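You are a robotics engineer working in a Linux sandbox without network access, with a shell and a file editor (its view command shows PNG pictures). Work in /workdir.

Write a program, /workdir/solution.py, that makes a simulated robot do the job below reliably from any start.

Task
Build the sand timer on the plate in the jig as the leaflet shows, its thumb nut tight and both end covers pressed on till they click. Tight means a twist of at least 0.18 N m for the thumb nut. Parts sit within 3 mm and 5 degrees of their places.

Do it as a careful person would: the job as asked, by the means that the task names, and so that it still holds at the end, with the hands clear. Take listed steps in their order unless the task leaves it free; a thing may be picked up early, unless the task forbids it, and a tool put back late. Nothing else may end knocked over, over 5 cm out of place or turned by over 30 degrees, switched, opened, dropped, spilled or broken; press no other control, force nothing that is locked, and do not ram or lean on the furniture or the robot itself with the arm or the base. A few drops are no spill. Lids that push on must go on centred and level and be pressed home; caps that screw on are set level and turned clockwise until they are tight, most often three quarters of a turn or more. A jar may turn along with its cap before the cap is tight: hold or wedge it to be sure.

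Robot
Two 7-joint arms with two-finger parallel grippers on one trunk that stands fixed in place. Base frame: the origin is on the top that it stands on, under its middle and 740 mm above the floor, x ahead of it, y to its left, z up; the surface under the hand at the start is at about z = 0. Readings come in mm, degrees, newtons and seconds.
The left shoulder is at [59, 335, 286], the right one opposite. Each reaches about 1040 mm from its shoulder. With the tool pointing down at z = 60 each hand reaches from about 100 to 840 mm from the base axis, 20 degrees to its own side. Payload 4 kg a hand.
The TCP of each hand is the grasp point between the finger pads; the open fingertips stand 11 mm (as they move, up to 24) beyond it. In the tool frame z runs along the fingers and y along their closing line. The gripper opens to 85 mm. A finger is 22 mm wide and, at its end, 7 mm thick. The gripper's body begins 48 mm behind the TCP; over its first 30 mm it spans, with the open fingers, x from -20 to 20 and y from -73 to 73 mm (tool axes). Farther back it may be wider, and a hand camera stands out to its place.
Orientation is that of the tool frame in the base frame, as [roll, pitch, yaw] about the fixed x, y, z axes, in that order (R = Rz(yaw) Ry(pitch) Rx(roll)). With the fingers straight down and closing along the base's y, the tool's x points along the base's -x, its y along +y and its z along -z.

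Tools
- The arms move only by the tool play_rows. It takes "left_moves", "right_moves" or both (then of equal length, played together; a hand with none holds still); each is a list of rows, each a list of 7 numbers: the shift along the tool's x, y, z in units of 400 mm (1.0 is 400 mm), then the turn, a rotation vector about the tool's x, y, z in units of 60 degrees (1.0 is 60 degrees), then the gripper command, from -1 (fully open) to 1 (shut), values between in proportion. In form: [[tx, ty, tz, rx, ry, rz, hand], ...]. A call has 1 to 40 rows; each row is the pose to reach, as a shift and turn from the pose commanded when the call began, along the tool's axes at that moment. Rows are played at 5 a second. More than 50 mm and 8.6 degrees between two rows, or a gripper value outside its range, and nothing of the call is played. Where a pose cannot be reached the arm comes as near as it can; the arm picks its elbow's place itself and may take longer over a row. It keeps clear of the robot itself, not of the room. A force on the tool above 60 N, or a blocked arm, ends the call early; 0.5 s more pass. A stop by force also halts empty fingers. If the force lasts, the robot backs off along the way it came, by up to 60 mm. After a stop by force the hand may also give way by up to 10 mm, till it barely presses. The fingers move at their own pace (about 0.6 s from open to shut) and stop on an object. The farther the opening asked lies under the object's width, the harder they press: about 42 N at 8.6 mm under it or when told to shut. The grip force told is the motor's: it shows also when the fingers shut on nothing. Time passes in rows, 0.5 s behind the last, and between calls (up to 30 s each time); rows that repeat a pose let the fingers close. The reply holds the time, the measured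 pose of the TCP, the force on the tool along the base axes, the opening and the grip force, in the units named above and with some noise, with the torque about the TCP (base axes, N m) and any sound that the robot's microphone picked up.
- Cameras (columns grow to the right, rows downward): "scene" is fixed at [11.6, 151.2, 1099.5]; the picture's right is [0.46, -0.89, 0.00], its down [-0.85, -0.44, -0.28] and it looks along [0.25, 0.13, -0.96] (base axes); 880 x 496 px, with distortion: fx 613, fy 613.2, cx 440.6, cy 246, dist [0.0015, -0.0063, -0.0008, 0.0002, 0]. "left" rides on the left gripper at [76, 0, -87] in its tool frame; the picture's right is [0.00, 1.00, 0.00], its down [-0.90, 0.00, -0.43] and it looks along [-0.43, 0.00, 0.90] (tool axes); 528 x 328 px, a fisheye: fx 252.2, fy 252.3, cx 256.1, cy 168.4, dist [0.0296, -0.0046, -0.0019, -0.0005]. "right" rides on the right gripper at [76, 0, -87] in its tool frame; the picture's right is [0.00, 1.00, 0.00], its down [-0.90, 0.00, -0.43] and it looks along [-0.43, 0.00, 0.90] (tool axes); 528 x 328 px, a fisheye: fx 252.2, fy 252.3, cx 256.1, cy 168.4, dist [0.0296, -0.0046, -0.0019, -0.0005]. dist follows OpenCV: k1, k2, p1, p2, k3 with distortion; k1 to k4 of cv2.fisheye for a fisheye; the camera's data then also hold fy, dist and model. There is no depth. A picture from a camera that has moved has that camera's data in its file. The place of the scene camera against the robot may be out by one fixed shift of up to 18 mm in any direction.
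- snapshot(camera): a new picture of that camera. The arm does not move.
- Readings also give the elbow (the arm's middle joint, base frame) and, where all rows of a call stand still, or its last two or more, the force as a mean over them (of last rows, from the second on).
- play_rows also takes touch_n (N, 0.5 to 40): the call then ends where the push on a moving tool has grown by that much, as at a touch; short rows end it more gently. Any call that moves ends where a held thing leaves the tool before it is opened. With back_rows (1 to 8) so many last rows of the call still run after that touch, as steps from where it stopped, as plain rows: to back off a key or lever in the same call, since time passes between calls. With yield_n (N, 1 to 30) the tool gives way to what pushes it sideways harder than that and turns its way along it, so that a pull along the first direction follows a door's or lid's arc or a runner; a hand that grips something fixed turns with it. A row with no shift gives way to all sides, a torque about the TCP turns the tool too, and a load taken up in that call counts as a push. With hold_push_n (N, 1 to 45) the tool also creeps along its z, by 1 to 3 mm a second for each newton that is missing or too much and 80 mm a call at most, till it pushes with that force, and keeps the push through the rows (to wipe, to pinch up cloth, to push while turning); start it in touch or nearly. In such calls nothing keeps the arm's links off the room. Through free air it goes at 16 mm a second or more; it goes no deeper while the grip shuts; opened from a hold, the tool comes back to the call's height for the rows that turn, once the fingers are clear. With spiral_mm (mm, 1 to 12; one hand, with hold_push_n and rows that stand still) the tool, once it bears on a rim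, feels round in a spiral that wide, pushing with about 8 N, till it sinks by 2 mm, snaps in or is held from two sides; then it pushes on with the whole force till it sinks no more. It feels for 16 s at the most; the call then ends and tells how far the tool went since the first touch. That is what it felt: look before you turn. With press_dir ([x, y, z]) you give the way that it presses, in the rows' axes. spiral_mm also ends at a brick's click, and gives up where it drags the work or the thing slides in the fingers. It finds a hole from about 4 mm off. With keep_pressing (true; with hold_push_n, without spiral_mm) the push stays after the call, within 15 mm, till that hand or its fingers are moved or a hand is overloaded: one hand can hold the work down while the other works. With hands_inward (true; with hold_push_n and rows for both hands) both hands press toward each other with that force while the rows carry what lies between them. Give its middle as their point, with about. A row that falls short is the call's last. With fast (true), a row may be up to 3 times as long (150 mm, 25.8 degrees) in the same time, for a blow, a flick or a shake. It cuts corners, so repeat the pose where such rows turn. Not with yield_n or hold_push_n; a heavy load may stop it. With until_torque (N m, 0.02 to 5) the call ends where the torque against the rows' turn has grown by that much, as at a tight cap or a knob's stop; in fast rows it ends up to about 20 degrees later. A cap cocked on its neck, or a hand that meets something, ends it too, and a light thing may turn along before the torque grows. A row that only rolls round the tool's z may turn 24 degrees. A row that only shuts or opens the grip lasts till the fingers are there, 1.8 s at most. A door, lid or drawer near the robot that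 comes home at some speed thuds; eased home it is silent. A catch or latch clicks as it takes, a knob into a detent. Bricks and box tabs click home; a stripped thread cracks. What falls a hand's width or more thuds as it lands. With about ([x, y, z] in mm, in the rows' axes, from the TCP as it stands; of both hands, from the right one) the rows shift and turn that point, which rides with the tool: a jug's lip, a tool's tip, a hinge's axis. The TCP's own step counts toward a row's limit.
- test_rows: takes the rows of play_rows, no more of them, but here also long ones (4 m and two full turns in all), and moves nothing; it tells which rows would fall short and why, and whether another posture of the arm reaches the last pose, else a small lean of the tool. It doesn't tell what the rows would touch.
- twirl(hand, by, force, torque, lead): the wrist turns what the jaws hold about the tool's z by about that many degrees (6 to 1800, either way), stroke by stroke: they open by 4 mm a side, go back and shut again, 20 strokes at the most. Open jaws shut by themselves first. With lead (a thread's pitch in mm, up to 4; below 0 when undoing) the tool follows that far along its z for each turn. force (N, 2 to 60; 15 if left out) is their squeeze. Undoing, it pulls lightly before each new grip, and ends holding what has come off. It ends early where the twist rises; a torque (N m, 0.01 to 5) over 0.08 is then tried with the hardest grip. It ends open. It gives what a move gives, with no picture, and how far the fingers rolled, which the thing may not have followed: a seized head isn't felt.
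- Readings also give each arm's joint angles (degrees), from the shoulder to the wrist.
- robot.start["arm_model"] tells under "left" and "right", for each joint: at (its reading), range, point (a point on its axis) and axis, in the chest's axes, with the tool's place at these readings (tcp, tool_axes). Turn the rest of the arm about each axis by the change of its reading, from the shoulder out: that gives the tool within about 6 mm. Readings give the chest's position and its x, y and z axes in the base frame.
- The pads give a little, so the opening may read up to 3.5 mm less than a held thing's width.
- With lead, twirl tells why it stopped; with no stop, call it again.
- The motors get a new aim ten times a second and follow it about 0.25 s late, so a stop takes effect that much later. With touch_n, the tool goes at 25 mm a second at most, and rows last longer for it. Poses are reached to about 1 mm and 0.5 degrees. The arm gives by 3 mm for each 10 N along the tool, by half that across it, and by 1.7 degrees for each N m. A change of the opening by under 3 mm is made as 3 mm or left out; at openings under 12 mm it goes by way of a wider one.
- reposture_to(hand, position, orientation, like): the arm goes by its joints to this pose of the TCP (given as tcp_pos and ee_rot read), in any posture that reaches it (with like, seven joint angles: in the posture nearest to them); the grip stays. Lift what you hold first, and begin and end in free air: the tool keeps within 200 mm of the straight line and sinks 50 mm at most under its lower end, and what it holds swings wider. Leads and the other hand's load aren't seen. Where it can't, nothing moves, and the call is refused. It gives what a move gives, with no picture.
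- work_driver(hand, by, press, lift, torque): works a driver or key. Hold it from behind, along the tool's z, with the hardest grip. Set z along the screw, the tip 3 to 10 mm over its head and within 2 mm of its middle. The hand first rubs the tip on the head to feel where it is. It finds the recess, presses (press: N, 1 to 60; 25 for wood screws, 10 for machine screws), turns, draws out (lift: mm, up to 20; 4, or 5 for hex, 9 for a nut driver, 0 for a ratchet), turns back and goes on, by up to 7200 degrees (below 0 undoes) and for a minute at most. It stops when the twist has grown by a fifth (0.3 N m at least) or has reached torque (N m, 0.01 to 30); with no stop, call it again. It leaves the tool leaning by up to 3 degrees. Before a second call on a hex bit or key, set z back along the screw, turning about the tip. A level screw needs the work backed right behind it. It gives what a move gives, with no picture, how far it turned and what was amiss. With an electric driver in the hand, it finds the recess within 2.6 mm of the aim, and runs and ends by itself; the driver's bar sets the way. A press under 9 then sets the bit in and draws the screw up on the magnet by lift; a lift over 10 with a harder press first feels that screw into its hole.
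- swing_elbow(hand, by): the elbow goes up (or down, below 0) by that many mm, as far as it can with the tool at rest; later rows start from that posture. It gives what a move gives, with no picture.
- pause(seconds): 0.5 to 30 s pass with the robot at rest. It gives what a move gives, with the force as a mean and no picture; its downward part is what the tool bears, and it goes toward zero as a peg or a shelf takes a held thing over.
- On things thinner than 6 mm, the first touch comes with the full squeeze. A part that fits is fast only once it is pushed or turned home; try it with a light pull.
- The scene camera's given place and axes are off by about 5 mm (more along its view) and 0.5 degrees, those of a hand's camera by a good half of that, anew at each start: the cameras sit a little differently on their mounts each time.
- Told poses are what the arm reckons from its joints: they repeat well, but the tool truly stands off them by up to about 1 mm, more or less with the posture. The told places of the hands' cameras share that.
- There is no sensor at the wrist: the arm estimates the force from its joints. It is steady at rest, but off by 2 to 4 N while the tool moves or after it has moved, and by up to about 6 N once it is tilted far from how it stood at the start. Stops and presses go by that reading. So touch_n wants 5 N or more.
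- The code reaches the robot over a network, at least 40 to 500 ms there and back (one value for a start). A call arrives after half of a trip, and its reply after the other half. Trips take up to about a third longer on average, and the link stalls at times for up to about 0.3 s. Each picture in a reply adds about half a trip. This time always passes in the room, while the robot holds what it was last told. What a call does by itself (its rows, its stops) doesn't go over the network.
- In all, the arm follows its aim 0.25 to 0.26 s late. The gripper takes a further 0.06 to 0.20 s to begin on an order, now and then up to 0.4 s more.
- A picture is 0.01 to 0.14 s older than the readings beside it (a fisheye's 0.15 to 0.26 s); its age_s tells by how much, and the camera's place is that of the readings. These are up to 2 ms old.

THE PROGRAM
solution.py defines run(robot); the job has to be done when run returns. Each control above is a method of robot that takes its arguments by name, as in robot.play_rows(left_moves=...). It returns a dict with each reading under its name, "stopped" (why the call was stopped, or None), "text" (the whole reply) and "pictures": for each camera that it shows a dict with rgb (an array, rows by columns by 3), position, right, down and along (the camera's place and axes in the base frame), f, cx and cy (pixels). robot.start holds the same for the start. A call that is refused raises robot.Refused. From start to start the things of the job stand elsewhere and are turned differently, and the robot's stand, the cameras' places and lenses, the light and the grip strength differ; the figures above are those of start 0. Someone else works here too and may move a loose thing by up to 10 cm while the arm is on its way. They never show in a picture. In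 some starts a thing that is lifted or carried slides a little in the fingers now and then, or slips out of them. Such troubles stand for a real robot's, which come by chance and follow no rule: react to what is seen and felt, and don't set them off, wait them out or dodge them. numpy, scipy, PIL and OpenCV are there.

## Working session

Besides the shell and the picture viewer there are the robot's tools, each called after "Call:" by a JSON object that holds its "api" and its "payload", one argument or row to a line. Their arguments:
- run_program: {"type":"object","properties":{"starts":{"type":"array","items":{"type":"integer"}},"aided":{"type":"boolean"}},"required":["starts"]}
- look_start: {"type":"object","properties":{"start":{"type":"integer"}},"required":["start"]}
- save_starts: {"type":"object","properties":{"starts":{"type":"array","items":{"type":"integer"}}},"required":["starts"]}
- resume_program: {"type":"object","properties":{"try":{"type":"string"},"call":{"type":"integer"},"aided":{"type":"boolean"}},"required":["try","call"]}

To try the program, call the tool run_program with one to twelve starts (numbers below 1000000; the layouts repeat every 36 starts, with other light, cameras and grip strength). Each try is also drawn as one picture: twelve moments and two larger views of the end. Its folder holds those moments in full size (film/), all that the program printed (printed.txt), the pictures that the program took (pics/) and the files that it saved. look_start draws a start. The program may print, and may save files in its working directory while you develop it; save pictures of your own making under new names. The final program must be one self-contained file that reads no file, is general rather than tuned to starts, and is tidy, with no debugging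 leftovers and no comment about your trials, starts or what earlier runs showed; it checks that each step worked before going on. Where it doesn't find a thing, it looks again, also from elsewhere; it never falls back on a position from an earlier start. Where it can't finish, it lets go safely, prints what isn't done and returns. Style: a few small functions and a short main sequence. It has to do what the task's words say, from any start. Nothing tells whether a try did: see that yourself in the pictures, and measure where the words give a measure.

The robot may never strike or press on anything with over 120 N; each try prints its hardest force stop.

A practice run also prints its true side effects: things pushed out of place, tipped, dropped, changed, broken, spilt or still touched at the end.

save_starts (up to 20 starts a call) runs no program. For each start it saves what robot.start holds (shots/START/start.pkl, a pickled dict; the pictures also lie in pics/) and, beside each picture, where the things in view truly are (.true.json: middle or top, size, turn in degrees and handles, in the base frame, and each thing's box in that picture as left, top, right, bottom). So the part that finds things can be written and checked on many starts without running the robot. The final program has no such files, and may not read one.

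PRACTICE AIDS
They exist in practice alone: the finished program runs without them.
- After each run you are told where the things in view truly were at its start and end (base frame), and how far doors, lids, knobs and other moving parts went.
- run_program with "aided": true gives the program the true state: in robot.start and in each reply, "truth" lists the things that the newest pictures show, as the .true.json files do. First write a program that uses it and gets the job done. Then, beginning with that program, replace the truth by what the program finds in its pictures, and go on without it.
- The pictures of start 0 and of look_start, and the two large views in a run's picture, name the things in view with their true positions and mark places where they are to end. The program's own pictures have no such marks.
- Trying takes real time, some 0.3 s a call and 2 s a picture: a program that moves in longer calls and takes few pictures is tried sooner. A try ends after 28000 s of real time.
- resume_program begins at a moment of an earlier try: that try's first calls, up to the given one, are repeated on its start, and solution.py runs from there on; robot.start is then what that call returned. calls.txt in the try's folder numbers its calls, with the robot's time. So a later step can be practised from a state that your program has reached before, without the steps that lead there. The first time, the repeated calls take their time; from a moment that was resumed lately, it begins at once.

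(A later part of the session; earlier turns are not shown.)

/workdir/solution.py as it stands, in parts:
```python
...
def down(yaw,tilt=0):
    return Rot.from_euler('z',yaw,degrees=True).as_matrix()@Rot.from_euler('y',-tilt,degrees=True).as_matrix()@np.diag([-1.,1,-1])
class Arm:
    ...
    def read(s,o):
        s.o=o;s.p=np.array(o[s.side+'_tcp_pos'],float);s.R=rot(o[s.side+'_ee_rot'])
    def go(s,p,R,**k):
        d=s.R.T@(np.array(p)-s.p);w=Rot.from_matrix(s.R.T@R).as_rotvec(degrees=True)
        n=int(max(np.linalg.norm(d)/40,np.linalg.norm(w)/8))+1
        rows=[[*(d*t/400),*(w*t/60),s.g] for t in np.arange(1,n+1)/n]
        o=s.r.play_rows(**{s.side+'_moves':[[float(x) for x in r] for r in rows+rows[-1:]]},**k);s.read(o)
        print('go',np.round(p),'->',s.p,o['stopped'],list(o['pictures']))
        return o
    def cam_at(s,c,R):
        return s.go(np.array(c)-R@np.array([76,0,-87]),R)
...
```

View /workdir/w/b.png

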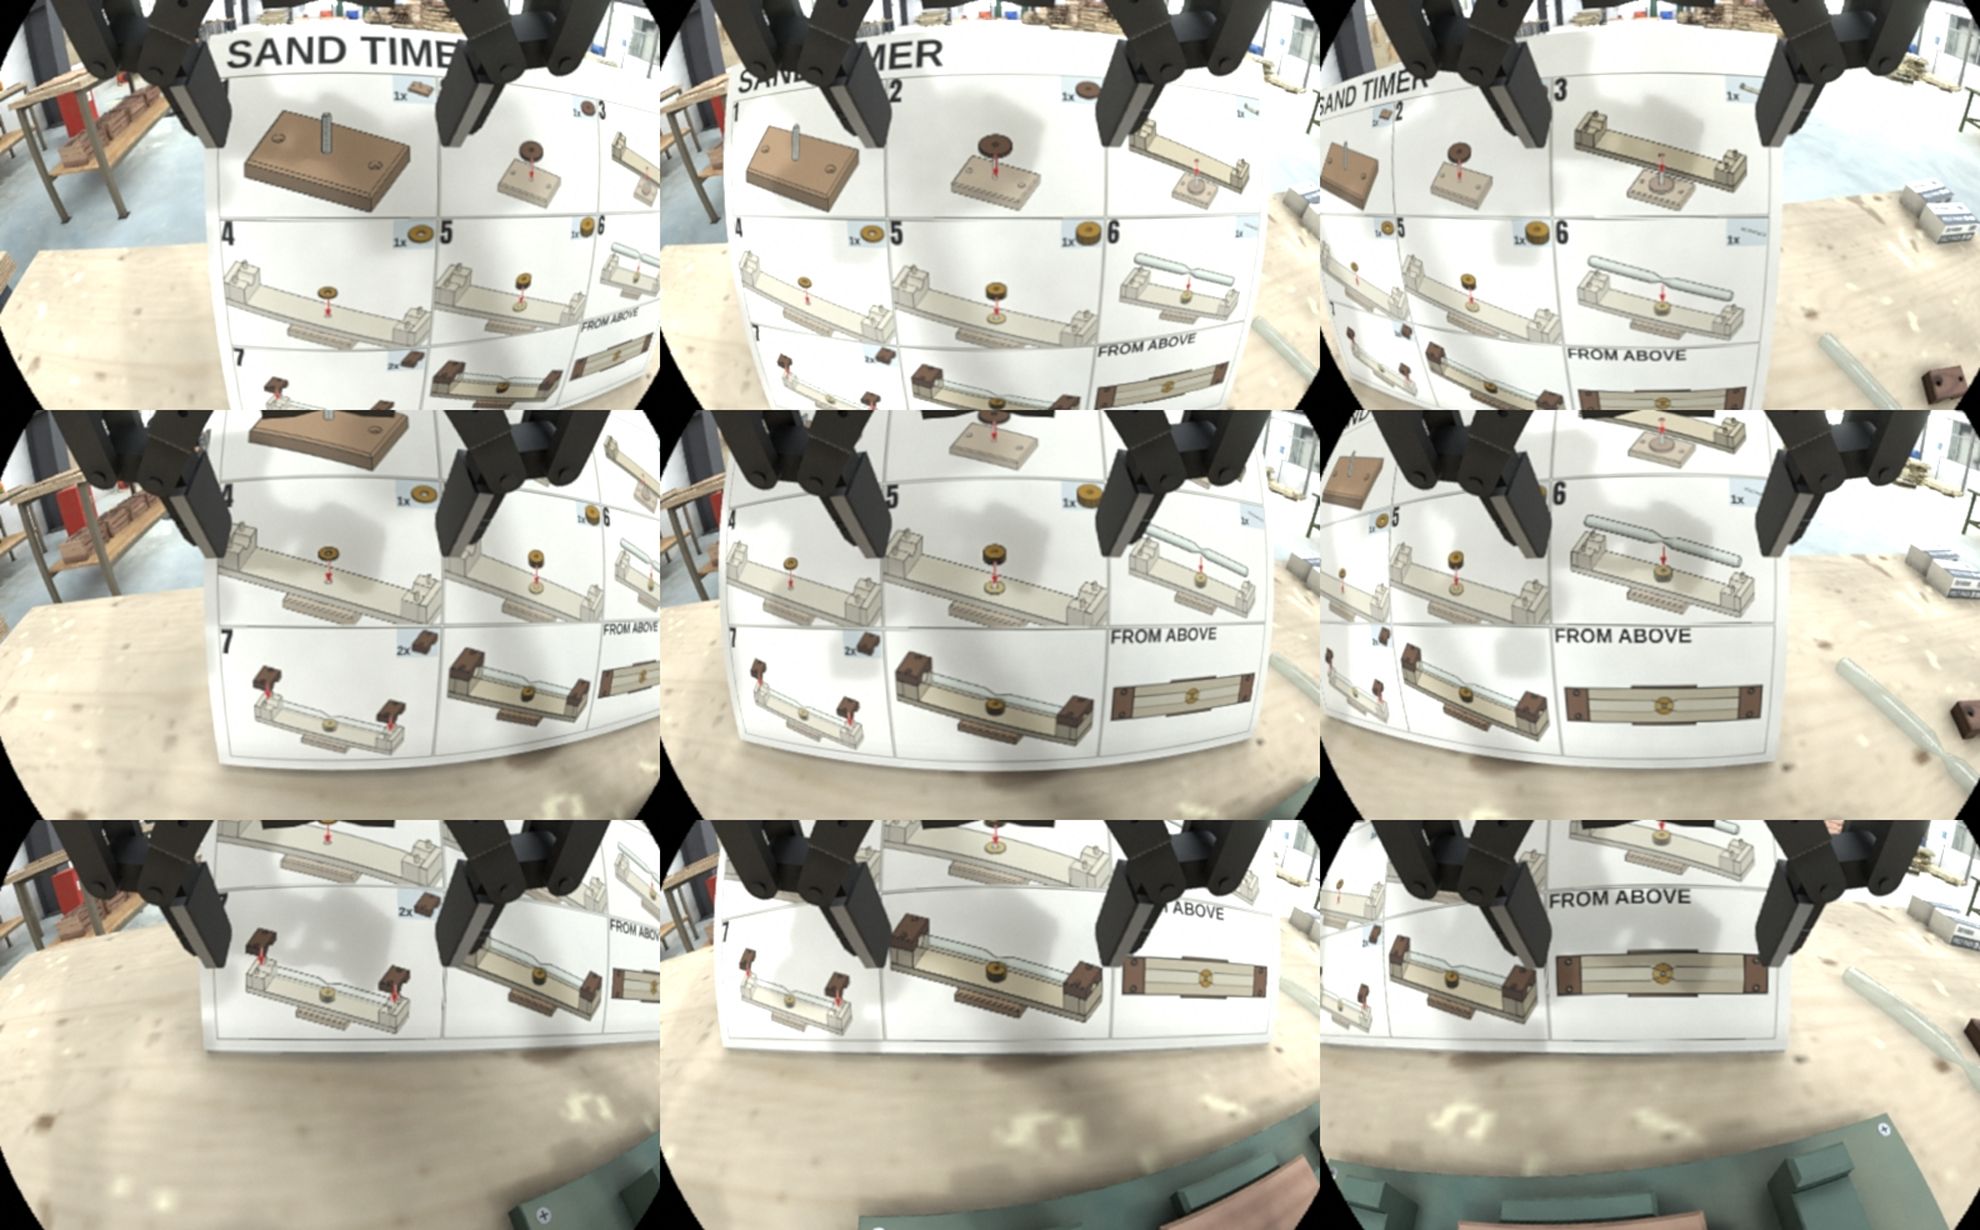

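```bash
cd /workdir; python3 - <<'E'
s=open('solution.py').read()
s=s[:s.index('def run')]
open('w/base0.py','w').write(s)
s+='''
shots={}
def view(A,name,t,yaw,tilt,dist):
    R=down(yaw,tilt)
    al=R@np.array([-.43,0,.9]);dn=R@np.array([-.9,0,-.43])
    c=np.array(t)-(al-0.1*dn)*dist
    A.cam_at(c,R)
    A.r.pause(seconds=0.5)
    o=A.r.snapshot(camera=A.side);shots[name]=(o['pictures'][A.side],A.p,A.R)
def run(robot):
    L=Arm(robot,'left');Rr=Arm(robot,'right')
    Rr.go([451,-125,200],down(0))
    c=[451,-125,10]
    view(Rr,'cover_top',c,-18,-22,125)
    view(Rr,'cover_a',c,-18,35,135)
    Rr.go([451,-125,120],down(30))
    view(Rr,'cover_b',c,72,35,135)
    Rr.go([451,-125,120],down(100))
    view(Rr,'cover_c',c,162,20,135)
    Rr.go([451,-125,120],down(100))
    Rr.go([451,-125,160],down(0))
    view(Rr,'glass_a',[440,-49,9],0,-15,230)
    view(Rr,'glass_b',[440,-49,9],90,-15,200)
    view(Rr,'glass_c',[350,-78,9],90,-15,130)
    view(Rr,'glass_d',[530,-20,9],90,-15,130)
    Rr.go([330,-300,300],down(0))
    L.go([300,560,220],down(0))
    b=np.array([295,568,10.]);u=np.array([np.cos(np.radians(-124)),np.sin(np.radians(-124)),0])
    view(L,'board_top',b,-34,-20,230)
    view(L,'board_mid',b,-34,-20,130)
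    view(L,'board_e1',b+u*120+[0,0,30],-34,-20,125)
    view(L,'board_e2',b-u*120+[0,0,30],-34,-20,125)
    view(L,'board_e2s',b-u*120+[0,0,20],-34,30,135)
    L.go([330,620,160],down(0))
    view(L,'board_e2i',b-u*120+[0,0,25],56,20,135)
    view(L,'board_e2t',b-u*120+[0,0,30],56,-20,130)
    L.go([330,450,200],down(0))
    view(L,'stand_top',[235,325,15],0,-20,130)
    view(L,'stand_side',[235,325,15],-90,20,150)
    view(L,'nut_top',[165,250,10],-90,-20,125)
    view(L,'nut_side',[165,250,10],-90,25,135)
    L.go([330,250,200],down(0))
    view(L,'jig_top',[370,210,30],0,-20,220)
    view(L,'jig_top2',[370,210,40],0,-20,130)
    view(L,'jig_side',[370,210,30],0,30,170)
    view(L,'jig_end',[370,250,30],-90,30,170)
    pickle.dump(shots,open('shots.pkl','wb'))
'''
open('solution.py','w').write(s)
E
```

```text
(no output)
```

Call:
{"api": "run_program", "payload": {
  "starts": [0]
}}

```text
start 0: the program ran to its end; ended at 103 s after 79 calls; force stops 0; side effects: none; picture: runs/005_start0/film.png
truly, at the start (base frame, mm): spacer disc middle [235.0, 358.0, 16.0], turned -90.0 degrees; brass washer middle [235.0, 292.0, 15.0], turned -90.0 degrees; scale board middle [295.0, 568.0, 25.0], turned -124.0 degrees; sand glass middle [440.0, -49.0, 9.0], turned -162.0 degrees; thumb nut middle [165.0, 250.0, 6.0], turned 176.0 degrees; end cover middle [187.0, 172.0, 9.0], turned 116.0 degrees; end cover middle [451.0, -125.0, 9.0], turned 162.0 degrees; wall plate middle [370.0, 210.0, 34.0], turned -90.0 degrees; leaflet middle [611.0, 284.0, 133.0], turned -98.0 degrees
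truly, at the end (base frame, mm): spacer disc middle [235.0, 358.0, 16.0], turned -90.0 degrees; brass washer middle [235.0, 292.0, 15.0], turned -90.0 degrees; scale board middle [295.0, 568.0, 25.0], turned -124.0 degrees; sand glass middle [440.0, -49.0, 9.0], turned -162.0 degrees; thumb nut middle [165.0, 250.0, 6.0], turned 176.0 degrees; end cover middle [187.0, 172.0, 9.0], turned 116.0 degrees; end cover middle [451.0, -125.0, 9.0], turned 162.0 degrees; wall plate middle [370.0, 210.0, 34.0], turned -90.0 degrees; leaflet middle [611.0, 284.0, 133.0], turned -98.0 degrees; felt pad pack middle [665.0, -370.0, 20.0], turned -99.0 degrees
go [ 451 -125  200] -> [ 451.2 -125.4  199.4] None []
go [ 492. -138.   26.] -> [ 491.4 -138.4   26.6] None []
go [ 452. -125.   60.] -> [ 452.2 -125.2   60.6] None []
go [ 451 -125  120] -> [ 451.7 -124.7  120.4] None []
go [ 451. -124.   60.] -> [ 451.1 -124.    60.1] None []
go [ 451 -125  120] -> [ 451.3 -124.2   91.1] None []
go [ 437. -121.   58.] -> [ 451.  -123.8   91.2] None []
go [ 451 -125  120] -> [ 450.6 -124.    92.3] None []
go [ 451 -125  160] -> [ 451.2 -124.9  159.4] None []
go [471. -49. 135.] -> [470.9 -49.2 134.1] None []
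go [440. -15. 105.] -> [440.2 -14.5 105.7] None []
go [350. -38.  35.] -> [349.7 -38.5  34.6] None []
go [530.  20.  35.] -> [449.3  -8.7  34.4] None []
go [ 330 -300  300] -> [ 329.9 -299.4  300.4] None []
go [300 560 220] -> [299.5 560.  220.1] None []
go [330. 544. 133.] -> [330.8 544.7 132.5] None []
go [330. 544.  33.] -> [328.9 544.4  33. ] None []
go [263. 445.  58.] -> [262.8 444.8  57.4] None []
go [397. 644.  58.] -> [398.1 644.2  57. ] None []
go [367. 664.  80.] -> [366.9 663.7  80.2] None []
go [330 620 160] -> [329.7 620.1 160. ] None []
go [370. 680.  83.] -> [370.8 678.1  82.3] None []
go [386. 702.  63.] -> [385.3 703.5  62.8] None []
go [330 450 200] -> [329.5 449.6 200.7] None []
go [277. 325.  38.] -> [275.4 325.   37. ] None []
go [235. 320.  75.] -> [254.2 322.8  60. ] None []
go [165. 208.  28.] -> [253.8 320.4  60.3] None []
go [165. 240.  59.] -> [253.  319.3  60.1] None []
go [330 250 200] -> [316.4 263.2 174.2] None []
go [412. 210. 143.] -> [411.9 209.5 142.1] None []
go [412. 210.  63.] -> [412.4 210.9  62.6] None []
go [349. 210. 103.] -> [361.4 210.   96. ] None []
go [370. 271. 103.] -> [363.5 216.9  97.3] None []
```

```bash
cd /workdir; cat > w/mont.py <<'E'
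import cv2,numpy as np,pickle,sys
def mont(items,out,cols=3,sc=2,crop=None):
    ims=[]
    for n,im in items:
        im=np.ascontiguousarray(im[...,::-1])
        if crop: im=im[crop[1]:crop[3],crop[0]:crop[2]]
        im=cv2.resize(im,None,fx=sc,fy=sc,interpolation=cv2.INTER_CUBIC)
        cv2.putText(im,str(n),(5,20),0,.6,(255,0,255),2);ims.append(im)
    while len(ims)%cols: ims.append(ims[0]*0)
    cv2.imwrite(out,np.vstack([np.hstack(ims[i:i+cols]) for i in range(0,len(ims),cols)]))
E
python3 -c "
import sys;sys.path.insert(0,'w')
from mont import *
S=pickle.load(open('runs/005_start0/shots.pkl','rb'))
mont([(n,S[n][0]['rgb']) for n in ['cover_top','cover_a','cover_b','board_e1','board_e2','board_e2s','board_e2i','board_e2t','board_mid']],'w/a.png',3,3,(156,60,376,240))
mont([(n,S[n][0]['rgb']) for n in ['glass_a','glass_b','glass_c','board_top','stand_top','stand_side','jig_top','jig_top2','jig_side']],'w/b.png',3,1.25)
"
```

```text
(no output)
```

View /workdir/w/a.png

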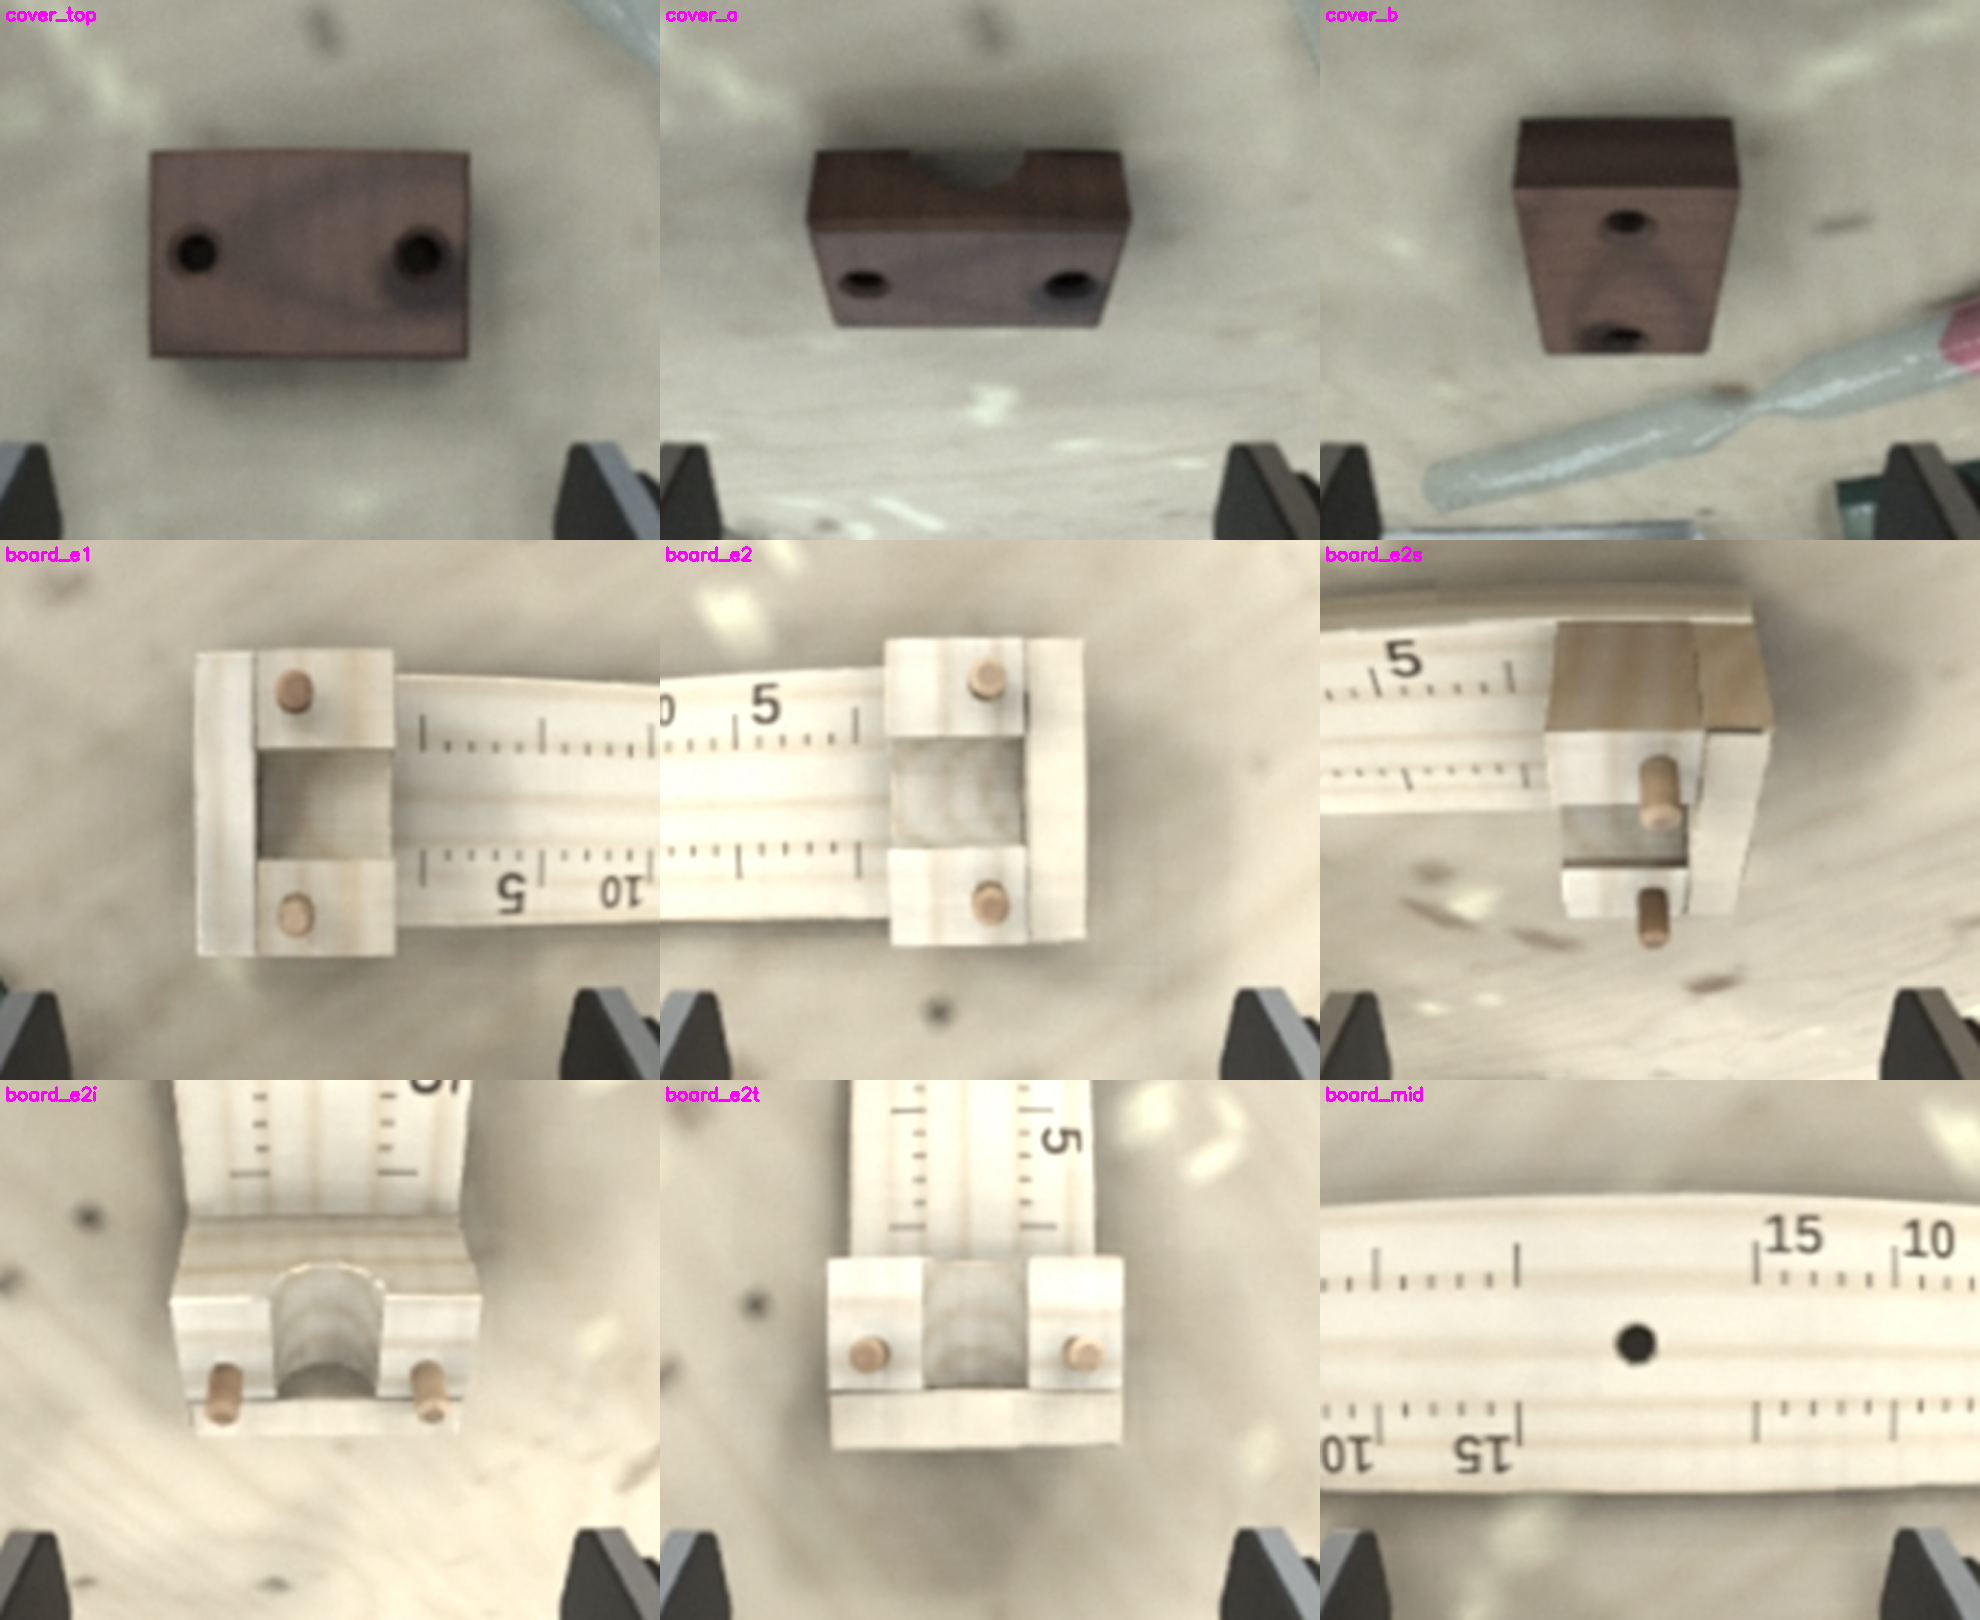

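View /workdir/w/b.png

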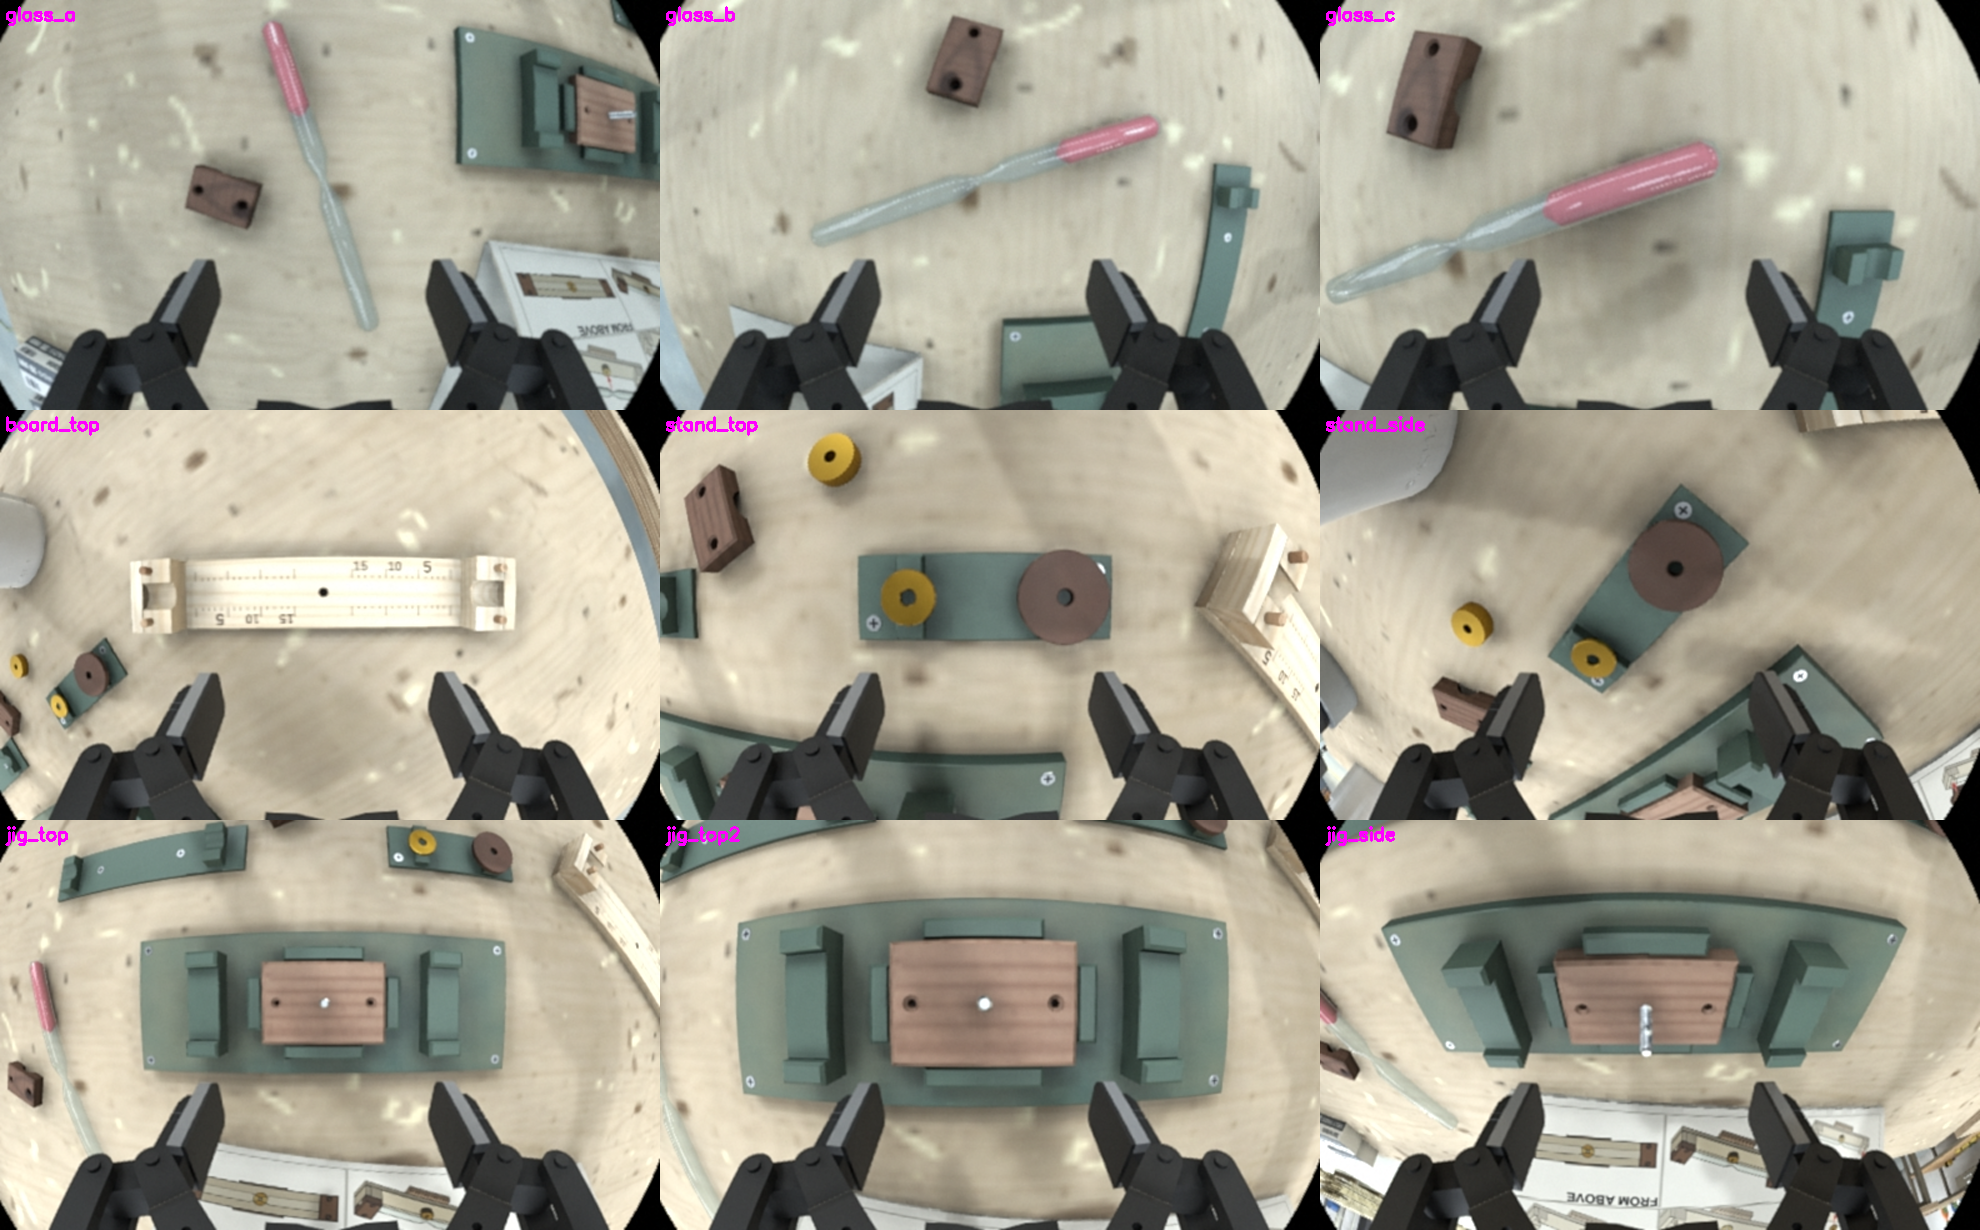

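```bash
cd /workdir; cat > w/cam.py <<'E'
import numpy as np,cv2
def project(pic,P):
    A=np.array([pic['right'],pic['down'],pic['along']])
    q=(np.asarray(P,float)-pic['position'])@A.T
    r=np.hypot(q[...,0],q[...,1])+1e-9;th=np.arctan2(r,q[...,2]);k=pic['dist'];t2=th*th
    d=th*(1+t2*(k[0]+t2*(k[1]+t2*(k[2]+t2*k[3]))))/r
    return np.stack([pic['cx']+pic['f']*d*q[...,0],pic['cy']+pic['fy']*d*q[...,1]],-1)
def rect(pic,c,u,v,w,h,s,grid=10):
    a,b=np.meshgrid((np.arange(int(w*s))-w*s/2)/s,(np.arange(int(h*s))-h*s/2)/s)
    uv=project(pic,np.array(c)+a[...,None]*np.array(u)+b[...,None]*np.array(v)).astype(np.float32)
    im=cv2.remap(pic['rgb'],uv[...,0],uv[...,1],cv2.INTER_CUBIC)
    if grid:
        ov=im.copy()
        for i in range(-int(w/2//grid),int(w/2//grid)+1):
            x=int(round(w*s/2+i*grid*s));cv2.line(ov,(x,0),(x,im.shape[0]),(0,0,255) if i else (255,0,0),1)
        for i in range(-int(h/2//grid),int(h/2//grid)+1):
            y=int(round(h*s/2+i*grid*s));cv2.line(ov,(0,y),(im.shape[1],y),(0,0,255) if i else (255,0,0),1)
        im=cv2.addWeighted(im,.7,ov,.3,0)
    return im
E
python3 -c "
import sys;sys.path.insert(0,'w')
from mont import *;from cam import *
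S=pickle.load(open('runs/005_start0/shots.pkl','rb'))
it=[]
for n,z in [('jig_top',12),('jig_top2',24),('jig_top2',38)]:
    it.append((f'{n} {z}',rect(S[n][0],[370,210,z],[0,1,0],[1,0,0],300,120,5)))
mont(it,'w/a.png',1,1)
"
```

```text
(no output)
```

View /workdir/w/a.png

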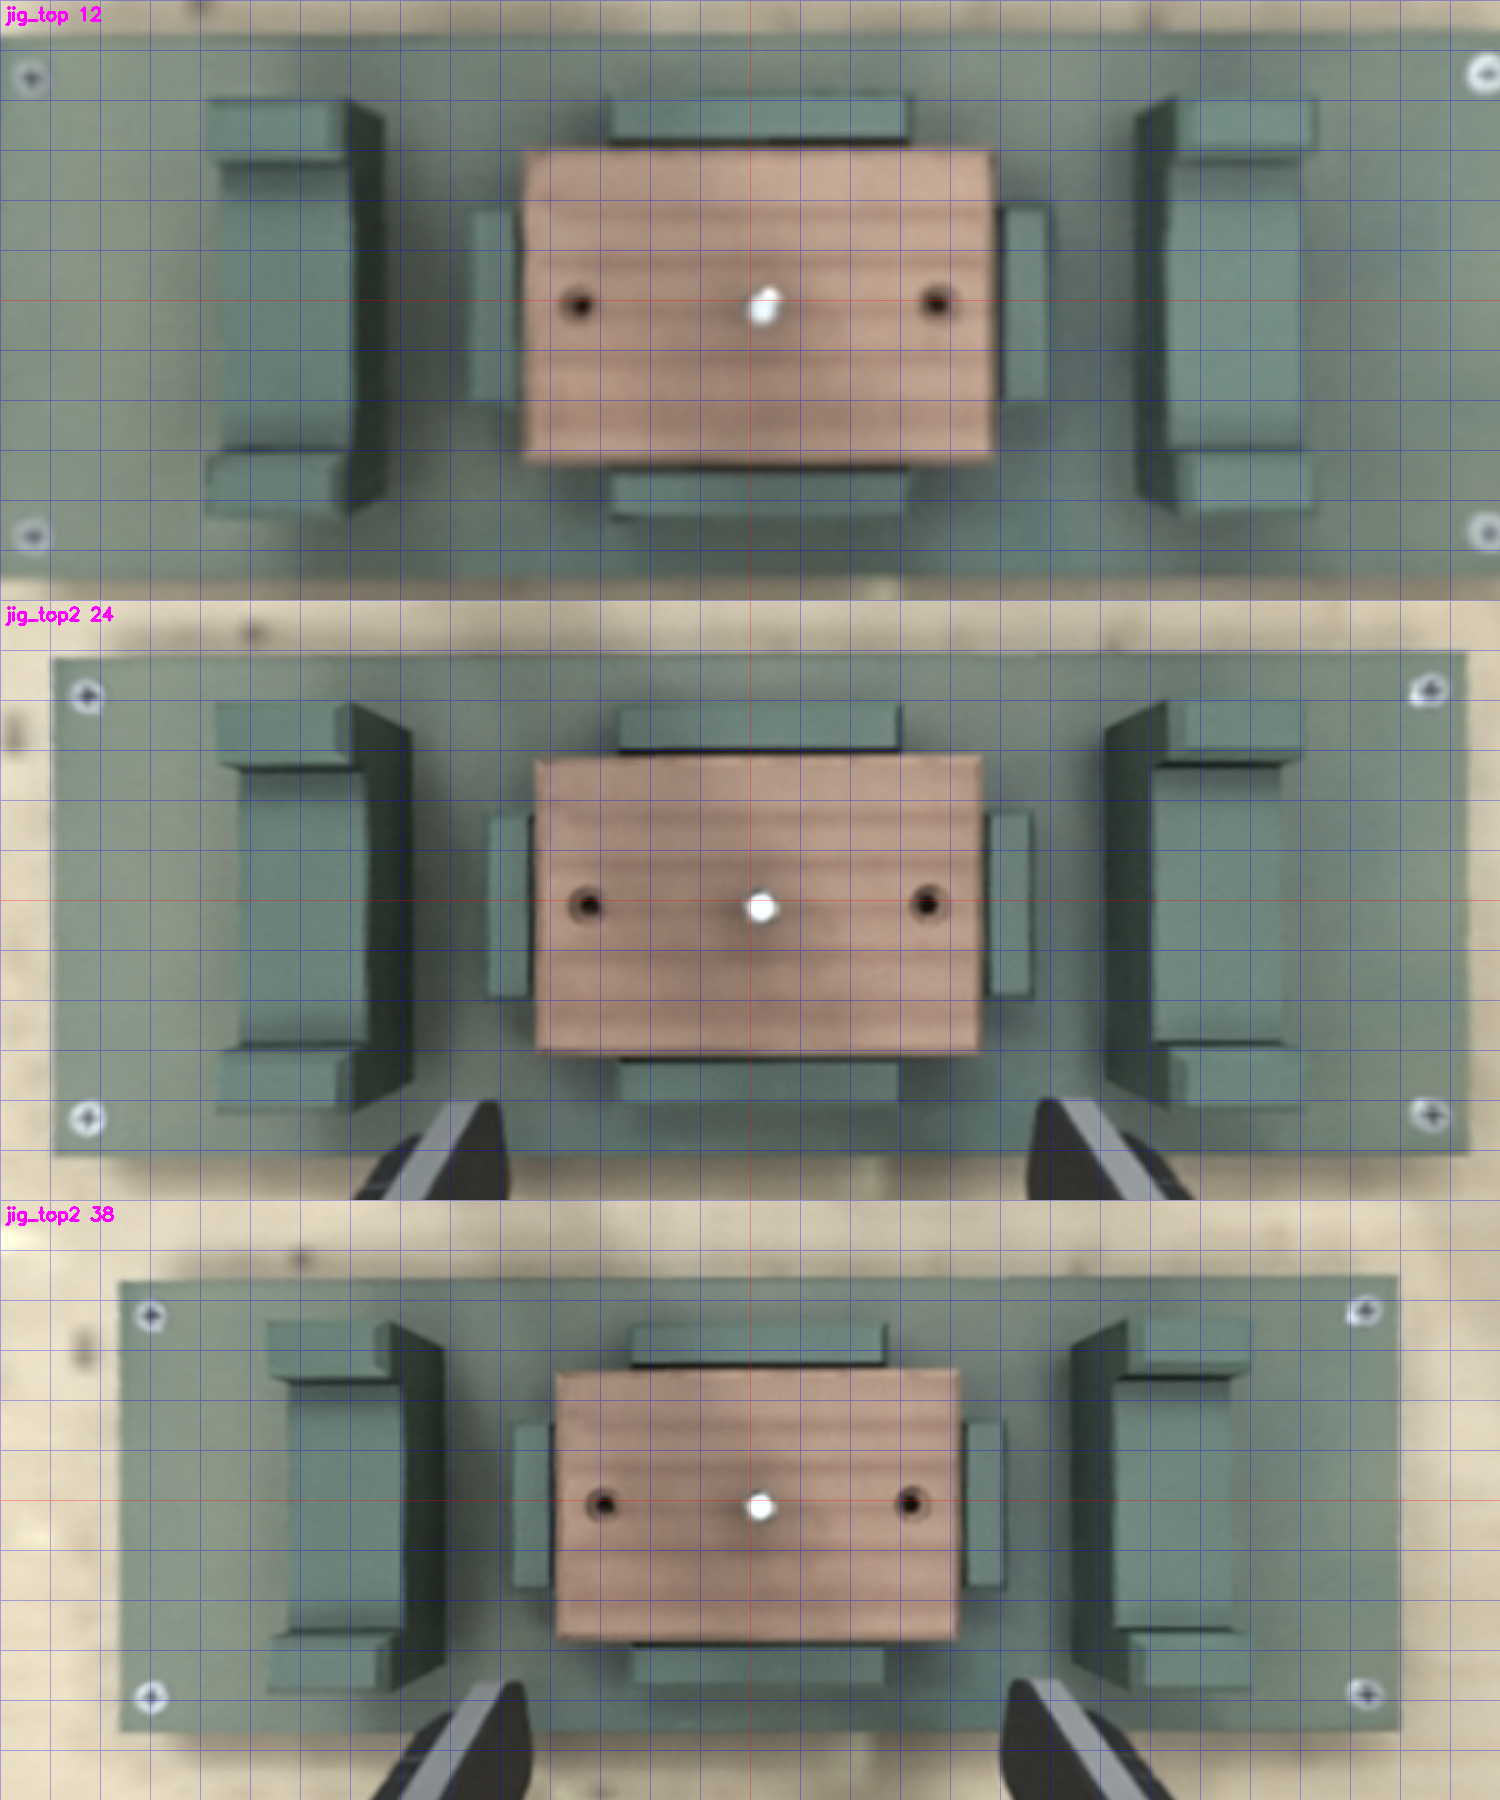

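```bash
cd /workdir; cat > w/base1.py <<'E'
import numpy as np, cv2, pickle
from scipy.spatial.transform import Rotation as Rot
np.set_printoptions(precision=2,suppress=True,linewidth=150)
def rot(e): return Rot.from_euler('xyz',e,degrees=True).as_matrix()
def rz(a): return rot([0,0,a])
def wrap(a): return (a+180)%360-180
def tool(h,pitch=0):
    "tool x toward heading h; pitch>0 swings the fingers toward the heading"
    return rz(h)@rot([0,-pitch,0])@np.diag([1.,-1,-1])
class Arm:
    def __init__(s,robot,side):
        s.r=robot;s.side=side;s.read(robot.start);s.g=-1;s.sh=np.array([60,330 if side=='left' else -330])
    def read(s,o):
        s.o=o;s.p=np.array(o[s.side+'_tcp_pos'],float);s.R=rot(o[s.side+'_ee_rot']);s.q=np.array(o[s.side+'_joint angles'])
        s.w=o[s.side+'_gripper_width'];s.f=np.array(o[s.side+'_wrist_force'])
    def az(s,p): return np.degrees(np.arctan2(p[1]-s.sh[1],p[0]-s.sh[0]))
    def rows(s,p,R,step=40):
        h0=np.degrees(np.arctan2(s.R[0,1],-s.R[1,1])*-1);h0=np.degrees(np.arctan2(s.R[0,1],-s.R[1,1]))
        h1=np.degrees(np.arctan2(R[0,1],-R[1,1]))
        tw0=s.q[6]*(1 if s.side=='right' else -1)
        tw1=wrap(h1-s.az(p));dh=wrap(h1-h0)
        want=tw1-tw0+wrap(s.az(p)-s.az(s.p))
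        if abs(dh)>10 or abs(tw1-tw0)>200: dh+=360*round((want-dh)/360)
        rest=Rot.from_matrix((rz(dh)@s.R).T@R).as_rotvec()
        d=np.array(p)-s.p
        n=int(max(np.linalg.norm(d)/step,(abs(dh)+np.degrees(np.linalg.norm(rest)))/8))+1
        return [(s.p+d*t,rz(dh*t)@s.R@Rot.from_rotvec(rest*t).as_matrix()) for t in np.arange(1,n+1)/n]
    def enc(s,poses): return [[float(x) for x in [*(s.R.T@(p-s.p)/400),*(Rot.from_matrix(s.R.T@R).as_rotvec(degrees=True)/60),s.g]] for p,R in poses]
    def go(s,p,R=None,step=40,v=True,**k):
        if R is None:R=s.R
        poses=s.rows(p,R,step)
        while poses:
            part,poses=poses[:20],poses[20:]
            o=s.r.play_rows(**{s.side+'_moves':s.enc(part)},**k);s.read(o)
        if v:print('go',np.array(p,float),'err',s.p-p,'rot',Rot.from_matrix(s.R@R.T).as_rotvec(degrees=True),o['stopped'],'q',s.q.round(),'f',s.f)
        return o
    def grip(s,w):
        s.g=1-2*w/85;o=s.r.play_rows(**{s.side+'_moves':s.enc([(s.p,s.R)]*2)});s.read(o);return o
shots={}
def view(A,name,t,h,pitch,dist):
    R=tool(h,pitch)
    al=R@np.array([-.43,0,.9]);dn=R@np.array([-.9,0,-.43])
    c=np.array(t)-(al-0.05*dn)*dist
    p=c-R@np.array([76,0,-87]);
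    if np.linalg.norm(p-A.p)>60 and min(p[2],A.p[2])<110:
        A.go([*A.p[:2],max(A.p[2],110)],v=False);A.go([*p[:2],max(p[2],110)],R,v=False)
    A.go(p,R)
    A.r.pause(seconds=0.5)
    o=A.r.snapshot(camera=A.side);A.read(o);shots[name]=(o['pictures'][A.side],A.p,A.R,A.side)
E
cat w/base1.py > solution.py; cat >> solution.py <<'E'
def run(robot):
    L=Arm(robot,'left');Rr=Arm(robot,'right')
    Rr.go([300,-500,350],tool(-30))
    L.go([370,210,250],tool(0))
    o=robot.test_rows(left_moves=L.enc([(np.array([500,210,50]),tool(0)),(np.array([900,210,50]),tool(0))]));print({k:v for k,v in o.items() if 'left_' not in k and 'right_' not in k})
    o=robot.test_rows(left_moves=L.enc([(np.array([500,210,50]),tool(0))]));print(o)
    o=robot.test_rows(left_moves=L.enc([(np.array([200,110,50]),tool(-50)),(np.array([60,40,50]),tool(-50))]));print(o)
    J=[370,210,25]
    for i,(h,pi,d) in enumerate([(0,20,170),(-90,20,200),(90,20,200),(0,-20,190),(-120,0,200),(60,-10,200)]): view(L,f'jig{i}',J,h,pi,d)
    for i,(h,pi,d) in enumerate([(-60,10,130),(-130,-15,140),(20,0,140)]): view(L,f'stand{i}',[235,325,15],h,pi,d)
    b=np.array([295,568,15.])
    for i,(h,pi,d) in enumerate([(-34,20,190),(146,20,190),(56,10,230),(146,-25,190),(-34,-25,190)]): view(L,f'board{i}',b,h,pi,d)
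    u=np.array([np.cos(np.radians(-124)),np.sin(np.radians(-124)),0])
    view(L,'bend0',b-u*120+[0,0,15],56,-10,140);view(L,'bend1',b-u*120+[0,0,15],146,-30,140)
    L.go([300,600,350],tool(30))
    for i,(h,pi,d) in enumerate([(72,20,125),(-18,-30,130),(162,-30,130)]): view(Rr,f'cover{i}',[451,-125,10],h,pi,d)
    for i,(h,pi,d) in enumerate([(108,20,180),(-72,20,180),(108,-20,180)]): view(Rr,f'glass{i}',[440,-49,9],h,pi,d)
    for i,(h,pi,d) in enumerate([(0,20,180),(90,-10,180)]): view(Rr,f'rest{i}',[235,0,9],h,pi,d)
    for i,(h,pi,d) in enumerate([(45,20,125),(45,-25,125)]): view(Rr,f'nut{i}',[165,250,9],h,pi,d)
    pickle.dump(shots,open('shots.pkl','wb'))
    Rr.go([*Rr.p[:2],120]);Rr.go([400,-260,120],tool(0));Rr.go([400,-260,45],tool(0))
    for k in range(3): Rr.go([400,-260,45],tool(0))
    for w in (85,65,52,40,26,18,8,0):
        Rr.grip(w);Rr.go([400,-260,30],tool(0))
        o=Rr.go([400,-260,5],tool(0),step=3,touch_n=6)
        Rr.read(robot.pause(seconds=0.6));print('W',w,Rr.w,Rr.p,Rr.f)
        Rr.go([400,-260,35],tool(0))
    print(o['text'])
E
```

```text
(no output)
```

Call:
{"api": "run_program", "payload": {
  "starts": [0]
}}

```text
start 0: the program crashed; ended at 22 s after 12 calls; force stops 0; side effects: none; picture: runs/006_start0/film.png
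truly, at the start (base frame, mm): spacer disc middle [235.0, 358.0, 16.0], turned -90.0 degrees; brass washer middle [235.0, 292.0, 15.0], turned -90.0 degrees; scale board middle [295.0, 568.0, 25.0], turned -124.0 degrees; sand glass middle [440.0, -49.0, 9.0], turned -162.0 degrees; thumb nut middle [165.0, 250.0, 6.0], turned 176.0 degrees; end cover middle [187.0, 172.0, 9.0], turned 116.0 degrees; end cover middle [451.0, -125.0, 9.0], turned 162.0 degrees; wall plate middle [370.0, 210.0, 34.0], turned -90.0 degrees; leaflet middle [611.0, 284.0, 133.0], turned -98.0 degrees
truly, at the end (base frame, mm): spacer disc middle [235.0, 358.0, 16.0], turned -90.0 degrees; brass washer middle [235.0, 292.0, 15.0], turned -90.0 degrees; scale board middle [295.0, 568.0, 25.0], turned -124.0 degrees; sand glass middle [440.0, -49.0, 9.0], turned -162.0 degrees; thumb nut middle [165.0, 250.0, 6.0], turned 176.0 degrees; end cover middle [187.0, 172.0, 9.0], turned 116.0 degrees; end cover middle [451.0, -125.0, 9.0], turned 162.0 degrees; wall plate middle [370.0, 210.0, 34.0], turned -90.0 degrees; leaflet middle [611.0, 284.0, 133.0], turned -98.0 degrees
go [ 300. -500.  350.] err [ 0.8  0.2 -0.2] rot [-0.07  0.27  0.3 ] None q [ 11.  -4.  43. 102.   3.  82.   2.] f [ 1.2  0.9 -1.1]
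go [370. 210. 250.] err [0.1 0.7 0.8] rot [0.1 0.  0.1] None q [ 16.   7.  -6. 110.   1.  63. -22.] f [-1.5  2.6  1. ]
{'stopped': None, 'text': 'left hand would fall short: row 2 (row 2: joint 4 at its end (1 is at the shoulder); short by 118.0 mm and 0.0 degrees; no clear posture reaches the last pose from here)', 'left hand would fall short': 'row 2 (row 2: joint 4 at its end (1 is at the shoulder); short by 118.0 mm and 0.0 degrees; no clear posture reaches the last pose from here)', 'pictures': {}}
{'stopped': None, 'text': 'every row is in reach', 'every row is in reach': '', 'pictures': {}}
{'stopped': None, 'text': "left hand would fall short: row 2 (row 2: the arm would meet the robot's body; short by 38.0 mm and 0.0 degrees; no clear posture reaches the last pose from here)", 'left hand would fall short': "row 2 (row 2: the arm would meet the robot's body; short by 38.0 mm and 0.0 degrees; no clear posture reaches the last pose from here)", 'pictures': {}}
go [336.26 210.    86.85] err [ 1.24 -0.2  12.35] rot [ 0.19  0.3  -0.13] None q [ -18.   50.  -86.  145.   86.   67. -127.] f [-0.8  2.1  3.5]
Traceback (most recent call last):
  File "solution.py", line 58, in run
    for i,(h,pi,d) in enumerate([(0,20,170),(-90,20,200),(90,20,200),(0,-20,190),(-120,0,200),(60,-10,200)]): view(L,f'jig{i}',J,h,pi,d)
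                                                                                                              ~~~~^^^^^^^^^^^^^^^^^^^^^^
  File "solution.py", line 49, in view
    o=A.r.snapshot(camera=A.side);A.read(o);shots[name]=(o['pictures'][A.side],A.p,A.R,A.side)
                                  ~~~~~~^^^
  File "solution.py", line 14, in read
    s.o=o;s.p=np.array(o[s.side+'_tcp_pos'],float);s.R=rot(o[s.side+'_ee_rot']);s.q=np.array(o[s.side+'_joint angles'])
                       ~^^^^^^^^^^^^^^^^^^^
KeyError: 'left_tcp_pos'
```

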